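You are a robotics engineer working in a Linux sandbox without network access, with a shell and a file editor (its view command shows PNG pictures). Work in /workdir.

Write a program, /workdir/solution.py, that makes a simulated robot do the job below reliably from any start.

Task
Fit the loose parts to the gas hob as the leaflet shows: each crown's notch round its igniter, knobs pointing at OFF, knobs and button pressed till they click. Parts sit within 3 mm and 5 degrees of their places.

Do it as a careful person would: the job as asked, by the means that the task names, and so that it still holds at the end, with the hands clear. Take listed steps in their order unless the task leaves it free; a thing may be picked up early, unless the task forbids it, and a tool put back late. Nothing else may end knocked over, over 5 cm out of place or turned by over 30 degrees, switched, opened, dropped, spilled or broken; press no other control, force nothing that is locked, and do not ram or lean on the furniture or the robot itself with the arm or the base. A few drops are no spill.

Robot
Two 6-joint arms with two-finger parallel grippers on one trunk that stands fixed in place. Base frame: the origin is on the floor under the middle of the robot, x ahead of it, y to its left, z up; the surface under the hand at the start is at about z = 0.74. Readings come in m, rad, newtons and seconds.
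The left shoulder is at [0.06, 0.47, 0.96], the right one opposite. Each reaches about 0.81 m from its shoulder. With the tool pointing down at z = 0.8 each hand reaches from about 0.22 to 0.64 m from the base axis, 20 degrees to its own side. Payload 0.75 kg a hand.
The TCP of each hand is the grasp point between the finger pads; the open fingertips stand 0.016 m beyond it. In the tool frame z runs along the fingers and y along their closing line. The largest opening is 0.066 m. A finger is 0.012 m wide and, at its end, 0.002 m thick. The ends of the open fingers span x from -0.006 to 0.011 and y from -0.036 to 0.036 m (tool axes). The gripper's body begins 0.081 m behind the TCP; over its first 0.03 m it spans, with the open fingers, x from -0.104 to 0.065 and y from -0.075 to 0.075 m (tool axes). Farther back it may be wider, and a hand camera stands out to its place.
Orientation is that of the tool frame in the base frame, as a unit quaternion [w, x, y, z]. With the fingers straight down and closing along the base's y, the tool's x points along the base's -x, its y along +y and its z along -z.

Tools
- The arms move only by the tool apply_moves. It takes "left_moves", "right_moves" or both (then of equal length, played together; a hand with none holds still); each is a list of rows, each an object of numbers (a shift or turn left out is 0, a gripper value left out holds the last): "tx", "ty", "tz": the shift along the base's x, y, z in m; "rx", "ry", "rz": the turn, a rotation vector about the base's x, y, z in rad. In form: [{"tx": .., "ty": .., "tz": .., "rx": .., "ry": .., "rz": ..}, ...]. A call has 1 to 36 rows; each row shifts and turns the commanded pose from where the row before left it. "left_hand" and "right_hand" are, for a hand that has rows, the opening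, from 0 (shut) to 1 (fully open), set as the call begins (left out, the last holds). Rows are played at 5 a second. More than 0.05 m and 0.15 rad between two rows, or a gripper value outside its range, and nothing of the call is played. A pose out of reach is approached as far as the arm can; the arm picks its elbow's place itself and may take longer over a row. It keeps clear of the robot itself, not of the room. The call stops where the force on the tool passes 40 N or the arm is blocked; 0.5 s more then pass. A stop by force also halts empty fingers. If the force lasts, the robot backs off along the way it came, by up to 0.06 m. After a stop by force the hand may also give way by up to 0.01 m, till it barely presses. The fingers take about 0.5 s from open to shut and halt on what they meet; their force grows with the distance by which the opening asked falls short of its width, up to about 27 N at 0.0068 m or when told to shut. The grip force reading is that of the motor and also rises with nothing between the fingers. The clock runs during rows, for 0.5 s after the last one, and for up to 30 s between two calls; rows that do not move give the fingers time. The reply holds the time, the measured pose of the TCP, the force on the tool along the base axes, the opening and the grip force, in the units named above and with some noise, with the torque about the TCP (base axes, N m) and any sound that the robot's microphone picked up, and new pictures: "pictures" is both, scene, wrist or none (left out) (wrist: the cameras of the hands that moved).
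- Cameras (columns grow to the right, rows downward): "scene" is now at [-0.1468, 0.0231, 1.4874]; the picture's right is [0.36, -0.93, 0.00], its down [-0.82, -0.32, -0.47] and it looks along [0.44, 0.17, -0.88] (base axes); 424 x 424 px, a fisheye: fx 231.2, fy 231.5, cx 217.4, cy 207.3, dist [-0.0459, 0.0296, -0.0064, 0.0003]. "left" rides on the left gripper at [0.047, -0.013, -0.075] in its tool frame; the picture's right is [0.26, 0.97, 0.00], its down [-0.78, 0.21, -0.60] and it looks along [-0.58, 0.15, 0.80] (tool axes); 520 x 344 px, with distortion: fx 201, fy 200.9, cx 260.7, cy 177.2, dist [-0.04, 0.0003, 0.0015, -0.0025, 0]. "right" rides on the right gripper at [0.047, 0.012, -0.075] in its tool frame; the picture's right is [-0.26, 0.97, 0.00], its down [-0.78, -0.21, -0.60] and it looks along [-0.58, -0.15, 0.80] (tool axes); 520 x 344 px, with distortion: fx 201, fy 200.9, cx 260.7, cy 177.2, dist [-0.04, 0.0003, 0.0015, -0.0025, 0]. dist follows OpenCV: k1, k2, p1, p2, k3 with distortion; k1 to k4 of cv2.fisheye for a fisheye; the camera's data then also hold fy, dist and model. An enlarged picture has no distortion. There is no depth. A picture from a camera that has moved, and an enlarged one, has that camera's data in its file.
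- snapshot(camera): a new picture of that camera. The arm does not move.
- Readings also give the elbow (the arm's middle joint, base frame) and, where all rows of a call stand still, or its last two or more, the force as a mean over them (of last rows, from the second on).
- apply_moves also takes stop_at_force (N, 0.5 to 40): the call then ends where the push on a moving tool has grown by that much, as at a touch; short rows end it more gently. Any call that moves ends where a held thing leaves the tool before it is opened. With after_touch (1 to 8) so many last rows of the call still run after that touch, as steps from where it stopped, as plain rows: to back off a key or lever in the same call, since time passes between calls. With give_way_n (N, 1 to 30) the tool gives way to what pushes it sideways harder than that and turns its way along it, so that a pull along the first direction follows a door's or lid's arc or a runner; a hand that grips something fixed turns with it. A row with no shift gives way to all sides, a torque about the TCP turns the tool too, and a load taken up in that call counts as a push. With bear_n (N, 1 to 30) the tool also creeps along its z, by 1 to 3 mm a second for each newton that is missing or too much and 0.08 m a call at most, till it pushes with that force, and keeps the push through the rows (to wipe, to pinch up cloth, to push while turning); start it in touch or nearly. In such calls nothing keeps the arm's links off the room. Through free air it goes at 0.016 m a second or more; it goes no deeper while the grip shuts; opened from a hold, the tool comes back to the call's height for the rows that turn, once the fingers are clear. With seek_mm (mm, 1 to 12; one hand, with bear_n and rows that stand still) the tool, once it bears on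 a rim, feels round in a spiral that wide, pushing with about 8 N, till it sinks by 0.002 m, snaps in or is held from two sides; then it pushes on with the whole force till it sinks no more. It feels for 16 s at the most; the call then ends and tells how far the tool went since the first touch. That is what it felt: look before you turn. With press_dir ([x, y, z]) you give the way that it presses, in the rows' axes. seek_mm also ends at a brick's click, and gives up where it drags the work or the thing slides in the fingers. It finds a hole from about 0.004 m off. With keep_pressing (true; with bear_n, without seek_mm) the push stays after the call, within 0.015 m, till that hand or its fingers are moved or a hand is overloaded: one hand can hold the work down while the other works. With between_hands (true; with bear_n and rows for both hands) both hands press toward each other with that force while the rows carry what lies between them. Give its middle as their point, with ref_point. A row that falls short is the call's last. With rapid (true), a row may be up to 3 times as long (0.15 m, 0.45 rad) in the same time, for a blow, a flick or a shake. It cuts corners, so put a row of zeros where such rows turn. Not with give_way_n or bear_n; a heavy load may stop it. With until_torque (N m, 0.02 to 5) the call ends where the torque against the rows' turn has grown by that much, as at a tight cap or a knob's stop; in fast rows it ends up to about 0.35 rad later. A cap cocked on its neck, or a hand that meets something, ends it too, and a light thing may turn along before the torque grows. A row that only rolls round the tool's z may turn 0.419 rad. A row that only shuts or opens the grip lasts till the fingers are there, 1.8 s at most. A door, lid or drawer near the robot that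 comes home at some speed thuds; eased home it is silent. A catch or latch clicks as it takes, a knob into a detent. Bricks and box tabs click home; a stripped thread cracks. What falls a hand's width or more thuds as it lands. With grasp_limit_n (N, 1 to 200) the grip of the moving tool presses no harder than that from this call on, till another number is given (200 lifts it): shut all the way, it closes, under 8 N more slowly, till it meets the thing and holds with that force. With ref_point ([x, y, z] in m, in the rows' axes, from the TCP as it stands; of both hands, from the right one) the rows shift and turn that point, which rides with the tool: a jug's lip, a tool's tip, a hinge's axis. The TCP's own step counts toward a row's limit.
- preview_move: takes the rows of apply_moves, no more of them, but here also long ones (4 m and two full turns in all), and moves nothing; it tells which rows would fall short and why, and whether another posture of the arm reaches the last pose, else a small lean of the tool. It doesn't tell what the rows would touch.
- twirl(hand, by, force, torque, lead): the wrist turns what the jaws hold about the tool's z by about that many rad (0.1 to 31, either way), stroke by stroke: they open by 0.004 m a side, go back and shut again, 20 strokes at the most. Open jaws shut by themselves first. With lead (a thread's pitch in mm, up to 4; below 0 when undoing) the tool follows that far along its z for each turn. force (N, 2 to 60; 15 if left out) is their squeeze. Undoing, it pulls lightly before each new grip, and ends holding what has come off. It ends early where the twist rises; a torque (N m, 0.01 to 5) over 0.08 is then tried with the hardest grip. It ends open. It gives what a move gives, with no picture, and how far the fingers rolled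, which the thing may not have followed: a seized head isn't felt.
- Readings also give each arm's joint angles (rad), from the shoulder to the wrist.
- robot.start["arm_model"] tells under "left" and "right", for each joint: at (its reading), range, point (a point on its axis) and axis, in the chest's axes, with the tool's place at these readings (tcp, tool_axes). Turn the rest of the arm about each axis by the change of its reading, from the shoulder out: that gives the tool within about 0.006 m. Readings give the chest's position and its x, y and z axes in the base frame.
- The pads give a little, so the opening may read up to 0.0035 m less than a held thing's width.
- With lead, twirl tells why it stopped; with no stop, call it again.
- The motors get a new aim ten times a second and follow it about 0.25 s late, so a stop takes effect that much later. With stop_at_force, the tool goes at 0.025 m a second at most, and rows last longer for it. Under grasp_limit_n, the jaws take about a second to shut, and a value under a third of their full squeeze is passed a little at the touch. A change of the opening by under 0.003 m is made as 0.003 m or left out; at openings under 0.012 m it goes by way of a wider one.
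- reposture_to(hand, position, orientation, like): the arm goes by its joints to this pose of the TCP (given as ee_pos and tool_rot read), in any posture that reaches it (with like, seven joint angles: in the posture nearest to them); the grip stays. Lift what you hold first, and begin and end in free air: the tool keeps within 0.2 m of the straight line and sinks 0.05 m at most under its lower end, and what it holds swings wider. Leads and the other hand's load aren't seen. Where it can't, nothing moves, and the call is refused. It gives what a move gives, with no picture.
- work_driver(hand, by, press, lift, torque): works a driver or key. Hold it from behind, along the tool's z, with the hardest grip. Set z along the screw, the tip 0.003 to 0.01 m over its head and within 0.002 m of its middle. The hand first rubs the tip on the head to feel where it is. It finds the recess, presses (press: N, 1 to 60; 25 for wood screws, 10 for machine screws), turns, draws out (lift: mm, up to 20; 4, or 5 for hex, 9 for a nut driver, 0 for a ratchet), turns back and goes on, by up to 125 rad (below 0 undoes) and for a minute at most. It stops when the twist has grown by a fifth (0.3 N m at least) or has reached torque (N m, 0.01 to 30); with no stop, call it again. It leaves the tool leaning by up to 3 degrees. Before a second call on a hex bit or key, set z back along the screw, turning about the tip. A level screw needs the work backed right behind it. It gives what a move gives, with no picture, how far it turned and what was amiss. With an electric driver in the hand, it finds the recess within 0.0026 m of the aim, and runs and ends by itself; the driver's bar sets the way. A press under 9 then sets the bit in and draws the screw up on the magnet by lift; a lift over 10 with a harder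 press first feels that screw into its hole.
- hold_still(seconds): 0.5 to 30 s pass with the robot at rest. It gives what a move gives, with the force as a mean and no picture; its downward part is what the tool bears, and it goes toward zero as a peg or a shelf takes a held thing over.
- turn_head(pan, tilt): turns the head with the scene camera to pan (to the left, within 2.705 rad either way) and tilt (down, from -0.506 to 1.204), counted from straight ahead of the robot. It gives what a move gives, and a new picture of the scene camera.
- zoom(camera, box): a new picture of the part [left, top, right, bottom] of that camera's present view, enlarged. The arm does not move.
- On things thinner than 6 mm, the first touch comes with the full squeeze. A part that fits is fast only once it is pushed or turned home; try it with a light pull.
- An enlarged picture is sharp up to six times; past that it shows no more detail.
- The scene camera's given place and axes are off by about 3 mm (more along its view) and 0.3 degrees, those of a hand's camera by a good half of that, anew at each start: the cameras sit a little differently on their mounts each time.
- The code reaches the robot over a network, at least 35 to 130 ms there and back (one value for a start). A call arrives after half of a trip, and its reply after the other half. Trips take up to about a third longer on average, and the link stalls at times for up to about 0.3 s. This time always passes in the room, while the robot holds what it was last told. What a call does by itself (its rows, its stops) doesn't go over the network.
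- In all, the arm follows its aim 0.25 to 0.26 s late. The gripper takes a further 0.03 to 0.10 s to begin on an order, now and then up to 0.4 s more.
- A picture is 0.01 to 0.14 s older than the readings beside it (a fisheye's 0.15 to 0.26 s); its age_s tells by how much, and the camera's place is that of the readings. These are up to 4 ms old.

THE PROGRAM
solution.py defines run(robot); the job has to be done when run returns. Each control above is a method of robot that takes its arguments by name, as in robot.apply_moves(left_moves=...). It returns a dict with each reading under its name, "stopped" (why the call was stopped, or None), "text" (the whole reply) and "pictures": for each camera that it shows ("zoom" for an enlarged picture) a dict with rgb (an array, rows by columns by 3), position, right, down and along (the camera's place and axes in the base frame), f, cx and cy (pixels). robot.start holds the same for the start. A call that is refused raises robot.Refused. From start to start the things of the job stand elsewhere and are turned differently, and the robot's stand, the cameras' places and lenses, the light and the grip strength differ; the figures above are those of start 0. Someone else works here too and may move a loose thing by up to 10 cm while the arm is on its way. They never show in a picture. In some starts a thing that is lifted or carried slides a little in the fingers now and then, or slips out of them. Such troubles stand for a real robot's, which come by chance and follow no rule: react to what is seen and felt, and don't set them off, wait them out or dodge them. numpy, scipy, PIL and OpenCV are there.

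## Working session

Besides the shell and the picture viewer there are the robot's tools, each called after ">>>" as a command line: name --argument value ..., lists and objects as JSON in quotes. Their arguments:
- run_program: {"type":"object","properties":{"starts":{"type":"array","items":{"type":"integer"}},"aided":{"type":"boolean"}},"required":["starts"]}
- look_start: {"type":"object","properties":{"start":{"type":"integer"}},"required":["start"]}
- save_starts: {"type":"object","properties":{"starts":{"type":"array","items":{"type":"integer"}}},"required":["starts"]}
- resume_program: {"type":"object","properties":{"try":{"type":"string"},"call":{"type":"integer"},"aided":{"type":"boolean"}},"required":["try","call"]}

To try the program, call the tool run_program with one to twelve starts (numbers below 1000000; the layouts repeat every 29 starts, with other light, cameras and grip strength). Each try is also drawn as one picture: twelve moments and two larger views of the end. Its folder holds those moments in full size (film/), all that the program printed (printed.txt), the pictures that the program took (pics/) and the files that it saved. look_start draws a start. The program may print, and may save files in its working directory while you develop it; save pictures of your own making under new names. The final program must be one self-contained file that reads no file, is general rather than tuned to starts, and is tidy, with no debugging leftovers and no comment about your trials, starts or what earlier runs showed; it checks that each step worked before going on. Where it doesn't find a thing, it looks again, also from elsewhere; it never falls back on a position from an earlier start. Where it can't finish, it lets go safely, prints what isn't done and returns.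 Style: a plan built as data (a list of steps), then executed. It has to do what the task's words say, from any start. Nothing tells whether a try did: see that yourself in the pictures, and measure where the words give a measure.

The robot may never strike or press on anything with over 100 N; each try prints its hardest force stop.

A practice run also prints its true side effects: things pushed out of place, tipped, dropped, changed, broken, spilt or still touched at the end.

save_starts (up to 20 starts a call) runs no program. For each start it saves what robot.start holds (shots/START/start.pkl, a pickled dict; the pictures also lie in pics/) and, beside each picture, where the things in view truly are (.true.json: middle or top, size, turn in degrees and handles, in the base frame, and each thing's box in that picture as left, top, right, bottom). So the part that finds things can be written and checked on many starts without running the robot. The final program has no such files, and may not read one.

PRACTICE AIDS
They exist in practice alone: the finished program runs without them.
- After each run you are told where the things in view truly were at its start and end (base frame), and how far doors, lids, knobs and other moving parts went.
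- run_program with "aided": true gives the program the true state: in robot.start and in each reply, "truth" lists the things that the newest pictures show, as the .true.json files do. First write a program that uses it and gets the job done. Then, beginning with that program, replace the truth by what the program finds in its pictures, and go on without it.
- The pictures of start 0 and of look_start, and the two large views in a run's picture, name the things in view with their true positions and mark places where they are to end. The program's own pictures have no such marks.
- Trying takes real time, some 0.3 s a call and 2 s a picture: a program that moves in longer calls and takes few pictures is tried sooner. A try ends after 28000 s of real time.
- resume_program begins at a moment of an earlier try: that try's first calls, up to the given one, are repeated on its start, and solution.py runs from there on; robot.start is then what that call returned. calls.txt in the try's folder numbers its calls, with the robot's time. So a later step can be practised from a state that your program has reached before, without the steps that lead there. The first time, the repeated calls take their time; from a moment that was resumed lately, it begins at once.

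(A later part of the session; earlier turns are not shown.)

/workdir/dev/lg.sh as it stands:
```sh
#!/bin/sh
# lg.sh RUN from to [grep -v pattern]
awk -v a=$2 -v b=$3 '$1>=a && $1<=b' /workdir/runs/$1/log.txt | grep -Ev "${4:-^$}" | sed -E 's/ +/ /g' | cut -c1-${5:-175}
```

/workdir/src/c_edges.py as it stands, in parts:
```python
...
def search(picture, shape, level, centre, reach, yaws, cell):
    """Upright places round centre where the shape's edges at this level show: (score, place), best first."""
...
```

```bash
cd /workdir && sh dev/lg.sh 021_start40 566 625 "fit |steer" 165; echo; sh dev/lg.sh 021_start28 540 552 "fit |steer" 165
```

```text
 566 MEASURE pan support True True at [244.0 452.4 763.0] yaw -23.5 tilt 0.0 TRUE [244.0 454.0 763.0] yaw -114 tilt 0 ERR [-0.0 -1.6 0.0] 0.5
 568 settle True [0.4 -0.8 2.3 -0.2 -0.3 -0.0] F [-16. -6. 2.] n 2
 576 grip 0.0 -> 5.7 [-0.2 0.7 1.0 0.2 -0.1 0.2]
 577 STOPPED apply_moves stopped in row 3 (left hand): the force on the tool passed its limit at 40 N (the readings are from after the stop); the commanded pose is n
 577 line [-5.1 -1.8 -27.1 -1.1 2.1 -0.1] F [ 2. 1. -2.] n 1
 578 line [-0.0 -0.0 -0.1 0.0 0.0 -0.1] F [ 1. 1. -0.] n 1
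 579 grip 18.0 -> 17.6 [0.5 0.3 0.4 0.2 -0.3 0.1]
 580 line [-1.2 -0.8 -6.2 -0.3 0.7 0.1] F [12. 5. -7.] n 1
 580 TROUBLE the pan support is stuck
 580 LEG left pan support from [244.0 452.4 -45.5 0.0 0.0 -23.5] to [-65.5 -360.0 -45.5 -0.0 -0.0 -90.0] relay cost 9.0 tilt 47 q [-0.35 1.14 0.79 -0.85 0.8 1.33]
 581 cross left [0.65 0.764 0.841] miss [2.7 -2.3 2.2 0.0 0.0 -0.4]
 582 MEASURE pan support True True at [239.9 449.4 763.0] yaw -23.7 tilt 0.0 TRUE [240.0 451.0 763.0] yaw -114 tilt 0 ERR [-0.1 -1.6 0.0] 0.3
 584 settle True [0.8 0.0 0.3 0.0 -0.5 -0.1] F [-20. -6. 4.] n 2
 585 MEASURE pan support True True at [240.2 449.9 763.0] yaw -23.7 tilt 0.0 TRUE [240.0 451.0 763.0] yaw -114 tilt 0 ERR [0.2 -1.1 0.0] 0.3
 586 settle True [0.4 -0.2 0.5 0.1 0.5 0.1] F [-20. -6. 3.] n 1
 591 grip 0.0 -> 5.7 [-0.9 -0.2 -0.1 -0.4 0.2 0.2]
 592 line [-5.4 -1.9 -25.0 -0.7 2.1 0.1] F [ 27. 10. -18.] n 1
 593 line [0.0 -0.1 0.5 -0.0 -0.1 0.1] F [ 26. 9. -19.] n 1
 594 grip 18.0 -> 17.6 [5.0 1.9 23.9 0.8 -1.6 -0.2]
 595 line [0.6 0.1 -1.5 -0.0 0.2 -0.1] F [ 1. 0. -7.] n 1
 595 TROUBLE the pan support is stuck
 595 LEG left pan support from [240.2 449.9 -45.5 0.0 0.0 -23.7] to [-65.5 -360.0 -45.5 -0.0 -0.0 -90.0] relay cost 8.7 tilt 47 q [-0.35 1.11 0.84 -0.87 0.78 1.36]
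 596 cross left [0.646 0.762 0.841] miss [4.1 -3.3 6.8 0.2 -0.6 -0.4]
 597 MEASURE pan support True True at [233.4 446.3 763.0] yaw -23.7 tilt 0.0 TRUE [233.0 448.0 763.0] yaw -114 tilt 0 ERR [0.4 -1.7 0.0] 0.3
 600 settle True [1.3 0.1 0.3 -0.1 0.1 -0.3] F [ 9. 3. -6.] n 3
 601 MEASURE pan support True True at [233.1 447.0 763.0] yaw -23.7 tilt 0.0 TRUE [233.0 448.0 763.0] yaw -114 tilt 0 ERR [0.1 -1.0 0.0] 0.3
 603 settle True [0.6 -1.6 -1.1 0.3 -0.1 0.0] F [4. 2. 4.] n 2
 608 grip 0.0 -> 5.7 [-0.2 0.2 -1.4 0.1 0.0 0.1]
 609 line [-1.6 -0.9 -10.5 -0.5 1.1 0.3] F [ 22. 8. -12.] n 1
 610 cross left [0.321 0.038 0.827] miss [0.9 12.7 13.5 0.4 -0.9 0.1]
 611 HELD pan support slid [3.1 0.0 -0.2 0.1 1.0 0.6] at [-65.4 -347.2 812.3] yaw -90.4 tilt 0.8 TRUE [-63.0 -346.0 813.0] yaw -180 tilt 1 ERR [-2.4 -1.2 -0.7] -0.4
 613 settle True [0.7 -0.4 -0.8 -0.1 -0.2 0.1] F [-3. 10. 3.] n 2
 618 line [0.2 -0.9 0.4 0.1 -0.2 -0.2] F [-2. 6. 2.] n 1
 619 grip 18.0 -> 17.6 [0.1 -0.5 0.1 -0.1 0.0 -0.0]
 620 line [0.6 -3.5 0.4 -0.7 -0.2 -0.2] F [ 3. -10. -7.] n 1
 620 LEG left pan support from [-65.5 -360.0 -45.5 -0.0 -0.0 -90.0] to [88.0 -135.0 2.5 0.0 0.0 -45.0] final cost 0.3 tilt 0 q [ 0.91 0.76 1.31 0. 1.08 -0.64]
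 621 cross left [0.378 0.064 0.856] miss [-0.2 0.4 1.5 0.8 1.8 1.2]
 622 MEASURE pan support True True at [-62.3 -359.2 763.0] yaw -90.4 tilt 0.0 TRUE [-61.0 -360.0 763.0] yaw -180 tilt 0 ERR [-1.3 0.8 0.0] -0.4

 547 grip 0.0 -> 5.5 [-0.5 -0.9 -3.3 -0.3 0.3 -0.2]
 548 line [-2.2 -0.7 -12.7 -0.6 1.0 0.4] F [ 3. 2. -10.] n 1
 549 STOPPED apply_moves stopped in row 5 (left hand): the force on the tool passed its limit at 40 N (the readings are from after the stop); the commanded pose is n
 550 cross left [0.512 0.185 0.887] miss [-0.6 4.7 4.0 -0.9 0.7 -0.3]
 552 HELD pan support slid [-2.3 -0.6 1.3 0.9 -3.5 -0.8] at [87.8 -132.3 861.6] yaw -134.9 tilt 4.4 TRUE [89.0 -134.0 862.0] yaw -45 tilt 5 ERR [-1.2 1.7 -0.4] 0.1
```

```bash
cd /workdir && sh dev/lg.sh 021_start51 552 576 "fit |cross" 160; echo; sh dev/lg.sh 021_start46 820 835 "fit |cross" 160; echo; sh dev/lg.sh 021_start46 158 203 "fit .*hob|cross" 150
```

```text
 552 HELD knob slid [0.3 -0.1 0.1 0.2 -0.0 -0.8] at [-139.7 -196.4 840.6] yaw 1.1 tilt 2.1 TRUE [-140.0 -197.0 843.0] yaw 2 tilt 2 ERR [0.3 0.6 -2.4] -0.9
 555 settle True [0.9 0.1 -0.2 0.1 0.1 -0.1] F [10. 18. -6.] n 3
 557 HELD knob slid [-0.0 -0.0 -0.0 0.1 -0.0 0.3] at [-138.8 -194.9 821.4] yaw -0.3 tilt 0.1 TRUE [-139.0 -196.0 823.0] yaw 1 tilt 1 ERR [0.2 1.1 -1.6] -1.3
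 557 settle True [1.0 0.3 0.1 0.1 0.1 -0.3] F [10. 18. -6.] n 0
 558 steer [1.0 -1.8 2.6] dz -6.6 F [-2. -1. 5.]
 559 steer [-0.4 0.5 -0.7] dz 0.0 F [2. 5. 3.]
 560 steer [-1.0 0.1 -1.0] dz 0.0 F [2. 5. 2.]
 561 steer [-0.6 -0.3 -0.3] dz 0.0 F [-0. 1. 3.]
 562 steer [-0.7 -0.6 -1.1] dz 0.0 F [ -7. -12. 2.]
 563 steer [1.0 1.5 1.6] dz -3.5 F [1. 3. 4.]
 564 steer [1.9 0.4 1.4] dz -3.5 F [0. 1. 4.]
 565 steer [2.0 0.4 3.5] dz -3.5 F [ 0. -0. 6.]
 566 steer [2.0 0.4 3.4] dz -3.5 F [1. 1. 9.]
 567 STOPPED apply_moves stopped in row 3 (right hand): it sank and bears again, or is held from two sides; the commanded pose is now the measured one
 567 SEEK [-1.2 -2.5 -9.5 -0.1 0.2 -0.1] [-2. -6. 2.]
 569 HELD knob slid [-3.9 0.1 0.2 -4.6 -4.3 -15.3] at [-137.8 -194.8 801.5] yaw 15.2 tilt 5.1 TRUE [-138.0 -196.0 803.0] yaw 16 tilt 5 ERR [0.2 1.2 -1.5] -0.8
 569 INSERTED right knob True [0.5 1.2 0.7 4.8 -1.8 15.2]
 570 line [0.1 0.1 1.1 -0.2 0.0 0.0] F [ -7. -13. -1.] n 1
 571 grip 48.0 -> 47.9 [0.0 -0.1 0.1 0.0 -0.0 -0.0]
 572 line [1.2 3.8 4.3 0.8 -0.4 0.0] F [ 0. 1. -7.] n 1
 576 MEASURE knob True True at [-137.7 -194.9 801.6] yaw 12.7 tilt 0.2 TRUE [-138.0 -195.0 802.0] yaw 13 tilt 0 ERR [0.3 0.1 -0.4] -0.3
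 576 CHECK right knob REMEDY [0.3 0.1 0.8 0.2 12.7] [-138.0 -195.0 802.0] yaw 13 tilt 0 ERR [0.3 0.1 -0.4] -0.3

 820 steer [-0.7 1.2 -0.1] dz 0.0 F [-0. 1. 2.]
 821 steer [-0.7 -0.8 -0.1] dz 0.0 F [-2. 2. 3.]
 822 steer [-0.3 -0.4 -0.2] dz 0.0 F [-1. 2. 2.]
 823 steer [0.7 -0.8 0.6] dz -3.5 F [-2. 1. 8.]
 824 steer [1.3 -0.8 0.7] dz -3.5 F [0. 2. 3.]
 825 steer [1.5 -0.5 0.4] dz -3.5 F [3. 0. 6.]
 826 steer [1.2 -0.8 2.3] dz -3.5 F [-4. 5. 18.]
 827 steer [0.9 -1.2 0.3] dz -3.5 F [ 2. -0. 7.]
 829 HELD knob slid [2.5 0.4 -2.7 -1.8 6.6 -10.8] at [-137.5 -86.4 802.2] yaw 10.9 tilt 6.5 TRUE [-138.0 -86.0 804.0] yaw 12 tilt 7 ERR [0.5 -0.4 -1.8] -1.1
 829 INSERTED left knob True [0.2 -0.0 1.4 6.5 0.9 10.9]
 830 line [0.0 -0.0 -1.1 0.1 0.1 0.1] F [-2. 4. 3.] n 1
 831 grip 48.0 -> 48.3 [-0.1 -0.0 0.0 0.1 -0.1 -0.1]
 832 line [0.9 -2.7 0.8 -0.4 -0.1 0.0] F [-0. -0. -6.] n 1
 835 MEASURE knob True True at [-137.7 -84.3 800.7] yaw 12.8 tilt 0.2 TRUE [-138.0 -85.0 802.0] yaw 13 tilt 0 ERR [0.3 0.7 -1.3] -0.2
 835 CHECK left knob REMEDY [0.3 0.7 -0.1 0.2 12.8] [-138.0 -85.0 802.0] yaw 13 tilt 0 ERR [0.3 0.7 -1.3] -0.2

 159 fit 159 medium crown m0.72 n198 [0.0 0.3 -0.9 0.4 -0.3 0.1] mark 0.25
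 160 HELD medium crown slid [0.5 0.3 0.8 -0.4 -0.2 0.1] at [93.7 -134.8 863.3] yaw -179.4 tilt 3.0 TRUE [95.0 -135.0 864.0] yaw 1 tilt 3 ERR [-1.3 0.2
 162 settle True [-0.5 0.9 -2.1 -0.2 0.2 0.2] F [-3. 2. 2.] n 2
 163 fit 163 medium crown m0.72 n200 [-0.0 0.0 -0.0 0.1 0.0 0.0] mark 0.20
 164 HELD medium crown slid [0.0 0.0 -0.0 -0.0 0.1 0.0] at [87.8 -134.7 819.2] yaw -179.9 tilt 0.3 TRUE [89.0 -135.0 820.0] yaw 0 tilt 0 ERR [-1.2 0.3
 164 settle True [-0.6 0.8 -2.3 -0.1 0.2 0.2] F [-3. 2. 2.] n 0
 165 steer [0.1 0.7 1.4] dz -10.7 F [-0. -0. 5.]
 166 steer [0.3 0.6 -0.4] dz 0.0 F [-2. 1. 5.]
 167 steer [0.2 -1.1 0.0] dz 0.0 F [ 1. -1. 4.]
 168 steer [-0.4 -0.5 -0.6] dz 0.0 F [-1. 0. 2.]
 169 steer [-0.4 0.1 -0.2] dz 0.0 F [-2. 2. 3.]
 170 steer [-0.3 0.3 0.5] dz -3.5 F [-2. 1. 6.]
 171 steer [0.9 -0.2 2.3] dz -3.5 F [-2. 1. 7.]
 172 steer [2.7 -1.2 3.2] dz -3.5 F [-2. 1. 11.]
 173 SEEK [-2.6 3.0 -0.5 0.0 0.1 -4.6] [-8. 4. 9.]
 174 fit 174 medium crown m0.69 n184 [-3.4 1.0 1.3 3.2 11.1 -1.2] mark 0.22
 175 HELD medium crown slid [2.2 -0.2 -3.0 1.1 11.5 0.5] at [86.9 -133.0 804.9] yaw 174.5 tilt 10.9 TRUE [88.0 -133.0 805.0] yaw -6 tilt 11 ERR [-1.1 
 175 INSERTED rear right crown False [-3.2 2.5 5.5 2.1 10.7 -5.5]
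 176 line [2.8 2.3 -3.9 0.2 0.1 -0.1] F [ 1. -0. -7.] n 1
 177 fit 177 medium crown m0.80 n215 [-0.0 0.0 -0.0 -0.0 0.0 0.0] mark 0.11
 178 HELD medium crown slid [0.0 0.0 0.0 0.0 0.0 -0.0] at [89.7 -130.4 831.1] yaw 174.6 tilt 11.1 TRUE [91.0 -131.0 832.0] yaw -6 tilt 11 ERR [-1.3 0.
 180 settle True [0.7 -0.7 1.1 0.1 -0.6 -0.3] F [ 2. -0. 2.] n 2
 181 fit 181 medium crown m0.75 n202 [0.0 0.0 0.0 -0.0 -0.1 0.0] mark 0.16
 182 HELD medium crown slid [-0.0 0.0 -0.0 -0.0 -0.1 -0.0] at [89.7 -135.9 822.6] yaw 179.6 tilt 0.7 TRUE [91.0 -136.0 823.0] yaw 0 tilt 1 ERR [-1.3 0
 182 settle True [0.9 -1.1 1.1 0.0 -0.7 -0.3] F [ 2. -0. 2.] n 0
 183 steer [-0.8 1.2 0.9] dz -14.2 F [-3. 2. 5.]
 184 steer [-0.3 0.1 -0.8] dz 0.0 F [-1. -1. 5.]
 185 steer [-0.3 -0.1 0.3] dz -3.5 F [-3. 2. 6.]
 186 steer [0.5 -0.2 2.0] dz -3.5 F [-5. 4. 9.]
 187 steer [1.8 -0.6 3.4] dz -3.5 F [-4. 3. 10.]
 188 fit 188 medium crown m0.76 n199 [-3.4 0.9 0.5 3.1 11.4 -0.2] mark 0.19
 189 HELD medium crown slid [2.2 0.1 -2.8 0.1 11.8 0.4] at [89.0 -136.0 804.4] yaw 179.5 tilt 10.7 TRUE [90.0 -136.0 805.0] yaw -1 tilt 11 ERR [-1.0 0
 189 INSERTED rear right crown False [-1.1 -0.3 5.0 3.3 10.2 -0.5]
 190 line [-1.5 1.6 -5.9 0.9 0.6 -0.0] F [ 0. -1. -5.] n 1
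 191 fit 191 medium crown m0.71 n188 [0.1 -0.1 -0.0 -0.2 -0.1 -0.1] mark 0.20
 192 HELD medium crown slid [-0.1 -0.1 0.1 0.2 -0.2 -0.0] at [87.0 -133.6 828.5] yaw 179.5 tilt 11.4 TRUE [88.0 -134.0 829.0] yaw -1 tilt 11 ERR [-1.0
 194 settle True [-0.3 -1.0 0.5 -0.1 0.0 -0.2] F [-0. -0. 4.] n 2
 195 fit 195 medium crown m0.76 n202 [0.0 0.0 0.0 0.0 -0.0 0.0] mark 0.24
 196 HELD medium crown slid [-0.0 0.0 -0.0 -0.0 -0.0 0.0] at [88.1 -136.6 822.1] yaw 179.8 tilt 0.1 TRUE [89.0 -137.0 823.0] yaw 0 tilt 0 ERR [-0.9 0.
 196 settle True [-0.2 -1.4 0.5 -0.2 -0.0 -0.2] F [-0. -0. 4.] n 0
 197 steer [-0.0 0.1 1.8] dz -13.6 F [-1. 1. 5.]
 198 steer [0.5 -0.0 1.7] dz -3.5 F [-1. 1. 5.]
 199 steer [0.4 0.0 -1.1] dz -3.5 F [-1. 0. 6.]
 200 steer [1.5 -1.5 3.1] dz -3.5 F [-4. 2. 8.]
 201 fit 201 medium crown m0.38 n102 [-0.8 0.6 2.6 3.9 3.2 43.2] mark 0.48
 201 TROUBLE the medium crown doesn't lie in the fingers as it should
 202 grip 0.0 -> 56.7 [0.1 -0.1 0.0 0.0 -0.0 0.2]
 202 ACT put_aside
 203 line [-0.4 -0.6 -3.2 0.4 -0.0 -0.6] F [ 5. -4. -8.] n 1
```

```bash
cd /workdir && python3 dev/vf.py x0.9 c3 021_start46 163:0 174:0 188:0 raw 195:0 201:0 201:0 && sh dev/lg.sh 021_start46 140 158 "fit .*hob|cross|steer|line|settle" 190 && sh dev/lg.sh 021_start46 203 258 "fit |cross|steer|line|settle|grip" 190
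```

```text
 142 fit 142 medium crown m0.76 n241 [0.6 1.9 0.2 0.1 0.2 -175.6] mark 0.41
 142 MEASURE medium crown True True at [178.6 -321.7 751.5] yaw 130.5 tilt 0.0 TRUE [180.0 -321.0 751.0] yaw -54 tilt 0 ERR [-1.4 -0.7 0.5] -175.5
 142 TROUBLE the medium crown lies otherwise than planned for
 142 LEG left medium crown from [178.6 -321.7 -45.5 0.0 0.0 130.5] to [88.0 -135.0 2.6 -0.0 -0.0 -180.0] final cost 4.5 tilt 32 q [ 0.63 1.13 0.76 0.37 0.81 -0.65]
 144 fit 144 medium crown m0.84 n266 [0.1 0.3 -0.0 0.1 -0.1 -4.1] mark 0.30
 144 MEASURE medium crown True True at [178.7 -321.5 751.5] yaw 126.4 tilt 0.0 TRUE [180.0 -321.0 751.0] yaw -54 tilt 0 ERR [-1.3 -0.5 0.5] -179.6
 148 fit 148 medium crown m0.85 n260 [0.3 -0.6 -0.3 0.1 -0.1 0.0] mark 0.24
 148 MEASURE medium crown True True at [178.9 -322.1 751.5] yaw 126.4 tilt 0.0 TRUE [180.0 -321.0 751.0] yaw -54 tilt 0 ERR [-1.1 -1.1 0.5] -179.6
 156 grip 0.0 -> 56.7 [0.4 -1.0 0.1 -0.2 -0.3 0.1]
 215 MEASURE medium crown True False at [-3.9 -162.1 797.0] yaw 178.4 tilt 0.0 TRUE [-3.0 -162.0 797.0] yaw -6 tilt 0 ERR [-0.9 -0.1 -0.0] -175.6
 217 MEASURE medium crown True True at [-4.6 -161.4 797.0] yaw -5.9 tilt 0.0 TRUE [-3.0 -162.0 797.0] yaw -6 tilt 0 ERR [-1.6 0.6 -0.0] 0.1
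 217 LEG left medium crown from [-4.6 -161.4 0.0 0.0 0.0 -5.8] to [88.0 -135.0 2.6 -0.0 -0.0 -180.0] final cost 0.3 tilt 0 q [ 0.71 0.49 1.73 0.01 0.95 -1.98]
 219 MEASURE medium crown True True at [-5.0 -163.3 797.0] yaw -5.9 tilt 0.0 TRUE [-3.0 -162.0 797.0] yaw -6 tilt 0 ERR [-2.0 -1.3 -0.0] 0.1
 221 MEASURE medium crown True True at [-5.1 -163.2 797.0] yaw -5.8 tilt 0.0 TRUE [-3.0 -162.0 797.0] yaw -6 tilt 0 ERR [-2.1 -1.2 -0.0] 0.2
 232 HELD medium crown slid [2.4 0.3 0.2 -0.4 0.3 0.2] at [85.3 -136.8 845.0] yaw 179.5 tilt 3.5 TRUE [86.0 -136.0 845.0] yaw -180 tilt 4 ERR [-0.7 -0.8 0.0] -0.5
 235 HELD medium crown slid [0.0 -0.0 -0.0 -0.0 -0.0 0.0] at [88.4 -135.2 819.5] yaw -179.9 tilt 0.3 TRUE [89.0 -135.0 820.0] yaw -180 tilt 0 ERR [-0.6 -0.2 -0.5] 0.1
 247 HELD medium crown slid [-0.1 0.0 -0.0 -0.1 -0.1 -0.1] at [86.7 -134.4 798.8] yaw 180.0 tilt 0.8 TRUE [87.0 -134.0 799.0] yaw -180 tilt 1 ERR [-0.3 -0.4 -0.2] -0.0
 247 INSERTED rear right crown True [-1.3 0.5 -0.8 -0.7 -0.3 -0.0]
 253 MEASURE medium crown True True at [86.5 -134.3 799.6] yaw 180.0 tilt 0.1 TRUE [87.0 -134.0 798.0] yaw -180 tilt 0 ERR [-0.5 -0.3 1.6] -0.0
 253 CHECK rear right crown ok [1.5 -0.7 0.0 0.1 -0.0] [87.0 -134.0 798.0] yaw -180 tilt 0 ERR [-0.5 -0.3 1.6] -0.0
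 253 END rear right crown True 592s
 253 STEP front crown
 256 MEASURE small crown True True at [-89.3 60.6 800.2] yaw 178.7 tilt 0.1 TRUE [-89.0 61.0 798.0] yaw 179 tilt 0 ERR [-0.3 -0.4 2.2] -0.3
 256 CHECK front crown ok [1.3 -0.6 0.6 0.1 -1.3] [-89.0 61.0 798.0] yaw 179 tilt 0 ERR [-0.3 -0.4 2.2] -0.3
 256 END front crown True 604s
 256 STEP front cap
 256 LEG right small cap from [-49.5 -638.0 -46.8 0.2 0.2 -0.0] to [-116.0 -340.0 -45.5 0.0 0.0 15.0] relay cost 2.3 tilt 0 q [ 0.54 0.41 2.16 0.08 0.56 -0.01]
```

View /workdir/view/a.png

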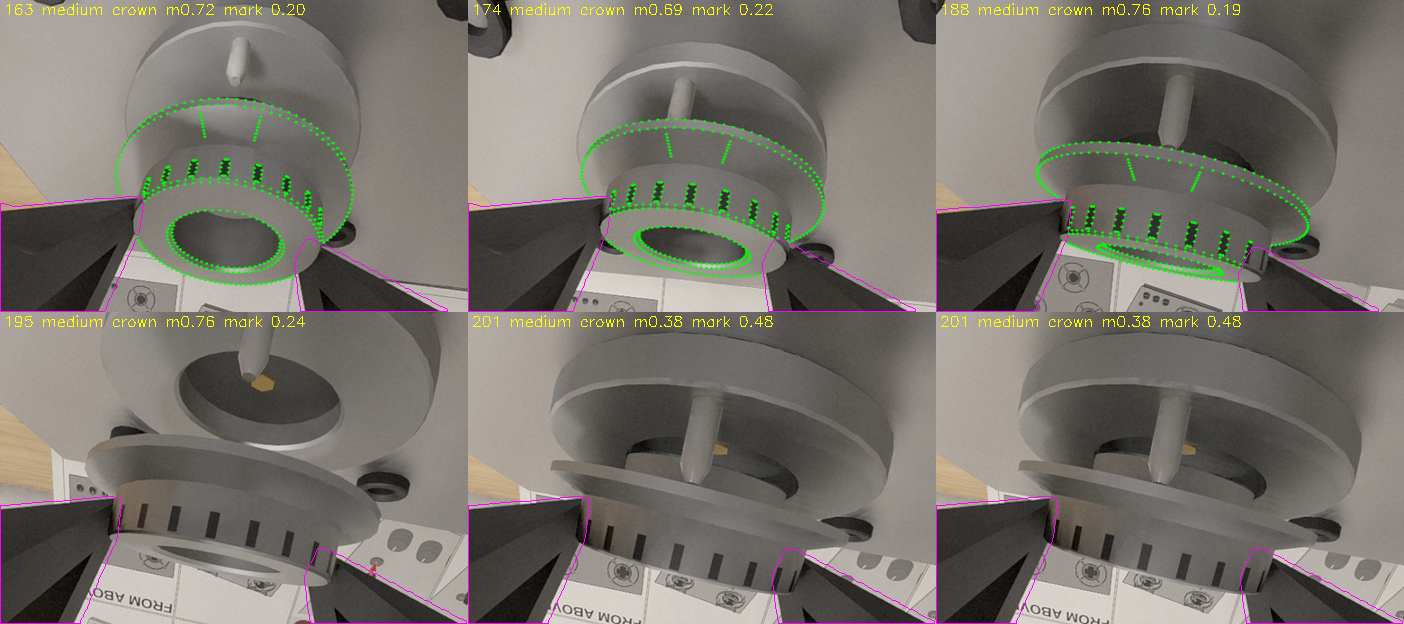

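```bash
cd /workdir && cat > dev/t36.py <<'EOF'
import re,glob,numpy as np,collections
rows=[]
for f in sorted(glob.glob('runs/018*/log.txt')+glob.glob('runs/021*/log.txt')+glob.glob('runs/017*/log.txt')):
    marks=[]
    for l in open(f):
        m=re.search(r'fit (\d+) (\w+ crown|knob) m([\d.]+) .*mark ([-\d.]+)$',l.strip())
        if m: marks.append((float(m[3]),float(m[4])))
        m=re.search(r'^ *(\d+) +(MEASURE|HELD) (\w+ crown|knob) (.*)ERR \[.*\] ([-\d.]+)$',l.strip())
        if m and marks and 'False' not in m[4][:6]:
            rows.append((m[3][-5:],m[2],max(marks)[1],abs(float(m[5])),f[5:-8],m[1]))
        if 'MEASURE' in l or 'HELD' in l: marks=[]
for kind in('crown','knob'):
    R=[r for r in rows if r[0]==kind]
    for lo,hi in zip([-1,.3,.35,.4,.45,.5,.55,.6,.7,.8],[.3,.35,.4,.45,.5,.55,.6,.7,.8,2]):
        S=[r for r in R if lo<=r[2]<hi]
        print(kind,lo,hi,len(S),'wrong',[(r[4],r[5],r[1][0]) for r in S if r[3]>10][:5] if lo>=.4 else sum(r[3]>10 for r in S))
EOF
python3 dev/t36.py;  sh dev/lg.sh 021_start42 120 162 "fit .*hob|cross|steer|line|settle|grip" 170
```

```text
crown -1 0.3 98 wrong 31
crown 0.3 0.35 6 wrong 1
crown 0.35 0.4 10 wrong 3
crown 0.4 0.45 22 wrong [('018_start20', '156', 'M'), ('021_start46', '142', 'M')]
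crown 0.45 0.5 17 wrong [('017_start10', '73', 'M'), ('017_start10', '78', 'M')]
crown 0.5 0.55 35 wrong [('017_start1', '71', 'M')]
crown 0.55 0.6 36 wrong [('017_start1', '69', 'M')]
crown 0.6 0.7 77 wrong [('017_start7', '213', 'M'), ('018_start18', '179', 'H')]
crown 0.7 0.8 249 wrong [('021_start31', '52', 'H')]
crown 0.8 2 247 wrong []
knob -1 0.3 12 wrong 0
knob 0.3 0.35 1 wrong 0
knob 0.35 0.4 0 wrong 0
knob 0.4 0.45 1 wrong []
knob 0.45 0.5 0 wrong []
knob 0.5 0.55 0 wrong []
knob 0.55 0.6 0 wrong []
knob 0.6 0.7 6 wrong []
knob 0.7 0.8 11 wrong []
knob 0.8 2 2260 wrong []
 122 fit 122 medium crown m0.63 n203 [-0.2 1.2 -1.2 0.1 0.5 0.1] mark 0.78
 122 fit 122 medium crown m0.63 n204 [-0.0 1.7 -0.8 -0.0 0.5 0.1] mark 0.78
 123 MEASURE medium crown True True at [87.8 145.8 799.1] yaw 180.0 tilt 0.6 TRUE [89.0 145.0 798.0] yaw -180 tilt 0 ERR [-1.2 0.8 1.1] -0.0
 123 CHECK rear left crown ok [0.3 -0.8 -0.5 0.6 -0.0] [89.0 145.0 798.0] yaw -180 tilt 0 ERR [-1.2 0.8 1.1] -0.0
 123 END rear left crown True 319s
 123 STEP rear right crown
 126 fit 126 medium crown m0.79 n248 [-1.8 0.9 2.3 -0.0 0.0 0.0] mark 0.04
 126 MEASURE medium crown True False at [69.1 -323.6 751.5] yaw 86.9 tilt 0.0 TRUE [73.0 -324.0 751.0] yaw 87 tilt 0 ERR [-3.9 0.4 0.5] -0.1
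 129 fit 129 medium crown m0.81 n264 [0.4 -0.9 0.2 -0.0 0.3 -0.2] mark 0.73
 129 MEASURE medium crown True True at [69.5 -324.4 751.5] yaw 86.7 tilt 0.0 TRUE [73.0 -324.0 751.0] yaw 87 tilt 0 ERR [-3.5 -0.4 0.5] -0.3
 129 LEG right medium crown from [69.5 -324.4 -45.5 0.0 0.0 86.6] to [-143.5 -300.0 -45.5 0.0 0.0 150.0] relay cost 4.9 tilt 32 q [ 0.72 1.05 0.92 0.01 0.63 -0.08]
 132 fit 132 medium crown m0.81 n245 [1.7 -1.5 0.8 -0.1 -0.0 -14.7] mark 0.00
 132 MEASURE medium crown True True at [71.1 -325.6 751.5] yaw 72.0 tilt 0.0 TRUE [73.0 -324.0 751.0] yaw 87 tilt 0 ERR [-1.9 -1.6 0.5] -15.0
 132 TROUBLE the medium crown lies otherwise than planned for
 132 LEG right medium crown from [71.1 -325.6 -45.5 0.0 0.0 71.9] to [-143.5 -300.0 -45.5 0.0 0.0 135.0] relay cost 4.9 tilt 32 q [ 0.72 1.05 0.91 0.01 0.64 -0.09]
 134 fit 134 medium crown m0.82 n247 [0.2 -0.0 0.1 -0.1 0.0 -15.0] mark 0.00
 134 MEASURE medium crown True True at [71.3 -325.6 751.5] yaw 57.0 tilt 0.0 TRUE [73.0 -324.0 751.0] yaw 87 tilt 0 ERR [-1.7 -1.6 0.5] -30.0
 134 TROUBLE the medium crown lies otherwise than planned for
 134 LEG right medium crown from [71.3 -325.6 -45.5 0.0 0.0 56.9] to [-163.5 -300.0 -45.5 0.0 0.0 120.0] relay cost 4.9 tilt 32 q [ 0.72 1.05 0.91 0.01 0.64 -0.09]
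 136 fit 136 medium crown m0.81 n245 [0.1 0.2 0.1 -0.1 0.0 0.0] mark 0.00
 136 MEASURE medium crown True True at [71.4 -325.4 751.5] yaw 57.0 tilt 0.0 TRUE [73.0 -324.0 751.0] yaw 87 tilt 0 ERR [-1.6 -1.4 0.5] -30.0
 139 fit 139 medium crown m0.84 n245 [0.1 0.1 -0.2 -0.0 0.0 -0.1] mark 0.00
 139 MEASURE medium crown True True at [71.5 -325.3 751.5] yaw 56.9 tilt 0.0 TRUE [73.0 -324.0 751.0] yaw 87 tilt 0 ERR [-1.5 -1.3 0.5] -30.1
 147 fit 147 medium crown m0.86 n217 [-0.4 1.3 0.3 0.7 0.1 0.1] mark 0.04
 147 HELD medium crown slid [-1.3 0.1 0.5 -0.0 -0.7 -0.1] at [-160.9 -296.7 799.1] yaw 119.9 tilt 2.1 TRUE [-162.0 -297.0 799.0] yaw 150 tilt 2 ERR [1.1 0.3 0.1] -30.1
 155 LEG left medium crown from [-163.5 -300.0 -45.5 0.0 0.0 120.0] to [88.0 -135.0 2.6 0.0 0.0 179.9] final cost 1.3 tilt 16 q [ 0.98 0.76 1.43 0.28 0.74 -0.71]
 158 fit 158 medium crown m0.77 n236 [0.4 3.2 0.8 -0.3 0.1 30.3] mark 0.80
 158 MEASURE medium crown True True at [-163.2 -297.0 751.5] yaw 150.4 tilt 0.0 TRUE [-162.0 -296.0 751.0] yaw 150 tilt 0 ERR [-1.2 -1.0 0.5] 0.4
 158 TROUBLE the medium crown lies otherwise than planned for
 158 LEG left medium crown from [-163.2 -297.0 -45.5 0.0 0.0 150.3] to [88.0 -135.0 2.6 0.0 0.0 179.9] final cost 1.3 tilt 16 q [1.03 0.73 1.49 0.05 0.65 0.02]
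 160 fit 160 medium crown m0.79 n242 [0.0 0.6 0.5 -0.2 0.0 -0.2] mark 0.77
 160 MEASURE medium crown True True at [-163.2 -296.4 751.5] yaw 150.3 tilt 0.0 TRUE [-162.0 -296.0 751.0] yaw 150 tilt 0 ERR [-1.2 -0.4 0.5] 0.3
```

```bash
cd /workdir && sh dev/lg.sh 021_start31 32 72 "fit .*hob|cross|steer|line|settle|grip" 170; echo; sh dev/lg.sh 018_start18 176 184 "fit .*hob|cross|steer|line|settle|grip" 170;  echo; sh dev/lg.sh 018_start20 150 162 "fit .*hob|cross|steer|line|settle|grip" 170; python3 dev/vf.py x0.8 c4 021_start31 51:0 018_start18 178:0 018_start20 156:0 021_start46 142:0
```

```text
 32 ACT find
 32 HOB [0.4373 0.3966 0.7855] -0.09 [0.44 0.4 0.773] leaflet [230.0 -6.1 -45.5 0.0 0.0 -0.6] [(array([ 0.003, -0.001, -0.004, -0.004, -0.006, -0.016, -0.005, -0.003, -0.
 32 part knob [-55.0 -470.8 -45.5 -0.0 -0.2 84.1] False
 32 part knob [-162.5 -518.3 -45.4 0.2 -0.1 -100.7] False
 32 part medium crown [-131.6 -346.8 -43.3 -0.5 -0.3 120.2] False
 32 part small cap [-18.2 -563.6 -46.6 0.2 0.3 0.0] True
 32 part knob [-17.7 -630.3 -45.5 0.1 0.0 -79.5] False
 32 part small crown [-33.8 -367.8 -44.1 -0.4 -0.1 177.4] False
 32 part spark button [-150.1 -610.5 -46.0 0.0 0.0 0.0] True
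 32 part pan support [-100.2 364.6 -38.8 0.2 -0.1 38.6] False
 32 part pan support [-23.0 538.2 -39.3 0.2 -0.1 44.0] False
 32 part medium cap [240.1 -507.1 -46.1 0.3 0.3 -0.0] True
 32 part medium cap [99.8 -476.5 -46.1 0.2 0.2 -0.0] True
 32 part medium crown [74.9 -326.7 -43.9 0.0 -0.1 -0.0] False
 32 part pan support [135.6 350.0 -40.6 0.2 -0.0 -25.5] False
 32 STEP front crown
 34 fit 34 small crown m0.84 n216 [1.1 1.4 2.5 0.1 0.1 0.2] mark 0.75
 34 MEASURE small crown True True at [-34.1 -366.9 751.5] yaw 177.7 tilt 0.0 TRUE [-32.0 -368.0 751.0] yaw 178 tilt 0 ERR [-2.1 1.1 0.5] -0.3
 34 LEG left small crown from [-34.1 -366.9 -45.5 0.0 0.0 177.6] to [-88.0 60.0 2.6 0.0 0.0 179.9] final cost 0.6 tilt 8 q [ 0.9 0.87 1.18 -0.01 0.96 0.09]
 36 fit 36 small crown m0.74 n178 [1.2 -0.1 0.4 0.3 -0.1 -0.0] mark 0.88
 36 MEASURE small crown True True at [-33.5 -367.1 751.5] yaw 177.6 tilt 0.0 TRUE [-32.0 -368.0 751.0] yaw 178 tilt 0 ERR [-1.5 0.9 0.5] -0.4
 40 fit 40 small crown m0.76 n176 [0.0 -0.1 -0.6 0.2 -0.1 -0.1] mark 0.70
 40 MEASURE small crown True True at [-33.5 -367.3 751.5] yaw 177.5 tilt 0.0 TRUE [-32.0 -368.0 751.0] yaw 178 tilt 0 ERR [-1.5 0.7 0.5] -0.5
 51 fit 51 small crown m0.70 n137 [-0.7 0.6 -1.0 -0.5 -0.2 -14.9] mark 0.75
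 52 HELD small crown slid [1.1 -0.0 0.8 2.5 -0.3 14.7] at [-90.6 51.7 855.7] yaw 165.2 tilt 1.6 TRUE [-90.0 51.0 856.0] yaw -180 tilt 2 ERR [-0.6 0.7 -0.3] -14.8
 55 fit 55 small crown m0.84 n160 [-0.0 -0.0 -0.1 -0.0 0.0 14.9] mark 0.86
 56 HELD small crown slid [0.0 -0.0 0.1 -2.1 0.2 -14.8] at [-87.2 59.5 820.5] yaw -165.3 tilt 0.2 TRUE [-86.0 59.0 820.0] yaw -165 tilt 0 ERR [-1.2 0.5 0.5] -0.3
 59 fit 59 small crown m0.80 n153 [0.0 -0.0 0.0 -0.0 -0.1 -0.0] mark 0.63
 60 HELD small crown slid [-0.0 0.0 -0.0 -0.0 -0.1 0.0] at [-88.9 58.9 819.8] yaw -179.9 tilt 0.2 TRUE [-88.0 59.0 820.0] yaw -180 tilt 0 ERR [-0.9 -0.1 -0.2] 0.1
 69 fit 69 small crown m0.75 n135 [1.8 -1.3 3.5 -6.4 -7.8 -0.1] mark 0.71
 70 HELD small crown slid [-2.7 0.3 -3.1 -1.0 -10.0 0.2] at [-88.5 60.5 803.6] yaw -179.8 tilt 10.3 TRUE [-88.0 60.0 804.0] yaw -180 tilt 10 ERR [-0.5 0.5 -0.4] 0.2
 70 INSERTED front crown False [1.0 -0.9 4.2 -6.9 -7.7 0.2]
 72 fit 72 small crown m0.71 n127 [-0.1 0.0 0.2 -0.0 0.2 -0.2] mark 0.62

 178 fit 178 medium crown m0.70 n169 [0.1 -0.0 -0.1 0.1 -0.3 -17.4] mark 0.64
 179 HELD medium crown slid [-0.1 0.0 0.1 -0.2 -0.1 17.4] at [87.6 -134.4 800.0] yaw 163.0 tilt 0.8 TRUE [88.0 -135.0 800.0] yaw -180 tilt 1 ERR [-0.4 0.6 -0.0] -17.0
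 179 INSERTED rear right crown True [-0.3 0.5 0.4 -0.5 -0.6 -17.0]
 184 fit 184 medium crown m0.71 n230 [-0.8 -0.9 -1.1 0.5 0.8 17.2] mark 0.83
 184 fit 184 medium crown m0.71 n230 [-1.0 -0.4 -0.8 -0.0 0.2 17.2] mark 0.84

 152 fit 152 medium crown m0.79 n259 [1.5 0.2 1.3 -0.2 0.0 -0.1] mark 0.36
 152 MEASURE medium crown True False at [-6.1 -287.7 751.5] yaw 0.0 tilt 0.0 TRUE [-6.0 -291.0 751.0] yaw 72 tilt 0 ERR [-0.1 3.3 0.5] -72.0
 154 fit 154 medium crown m0.87 n244 [-1.4 -4.0 0.1 -0.0 -0.2 0.0] mark 0.00
 154 MEASURE medium crown True False at [-7.3 -291.3 751.5] yaw 0.0 tilt 0.0 TRUE [-6.0 -291.0 751.0] yaw 72 tilt 0 ERR [-1.3 -0.3 0.5] -72.0
 154 ADOPT 1 sightings -> [('medium crown', '[-7.3 -291.3 -45.5 0.0 0.0 -0.0]')]
 156 fit 156 medium crown m0.80 n261 [0.1 3.5 1.2 -0.2 -0.1 -0.0] mark 0.40
 156 MEASURE medium crown True False at [-7.3 -288.1 751.5] yaw 0.0 tilt 0.0 TRUE [-6.0 -291.0 751.0] yaw 72 tilt 0 ERR [-1.3 2.9 0.5] -72.0
 159 fit 159 medium crown m0.82 n267 [1.3 0.5 1.2 -0.1 0.1 -0.0] mark 0.37
 159 MEASURE medium crown True False at [-6.2 -287.6 751.5] yaw -0.0 tilt 0.0 TRUE [-6.0 -291.0 751.0] yaw 72 tilt 0 ERR [-0.2 3.4 0.5] -72.0
 161 fit 161 medium crown m0.85 n241 [-1.2 -3.8 0.2 0.0 -0.1 0.0] mark 0.00
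 161 MEASURE medium crown True False at [-7.3 -291.1 751.5] yaw -0.0 tilt 0.0 TRUE [-6.0 -291.0 751.0] yaw 72 tilt 0 ERR [-1.3 -0.1 0.5] -72.0
 161 LEG right medium crown from [-7.3 -291.1 -45.5 0.0 0.0 -0.1] to [-163.5 -320.0 -45.5 0.0 0.0 135.0] relay cost 4.3 tilt 16 q [ 0.79 0.94 1.06 -0.01 0.86 -0. ]
```

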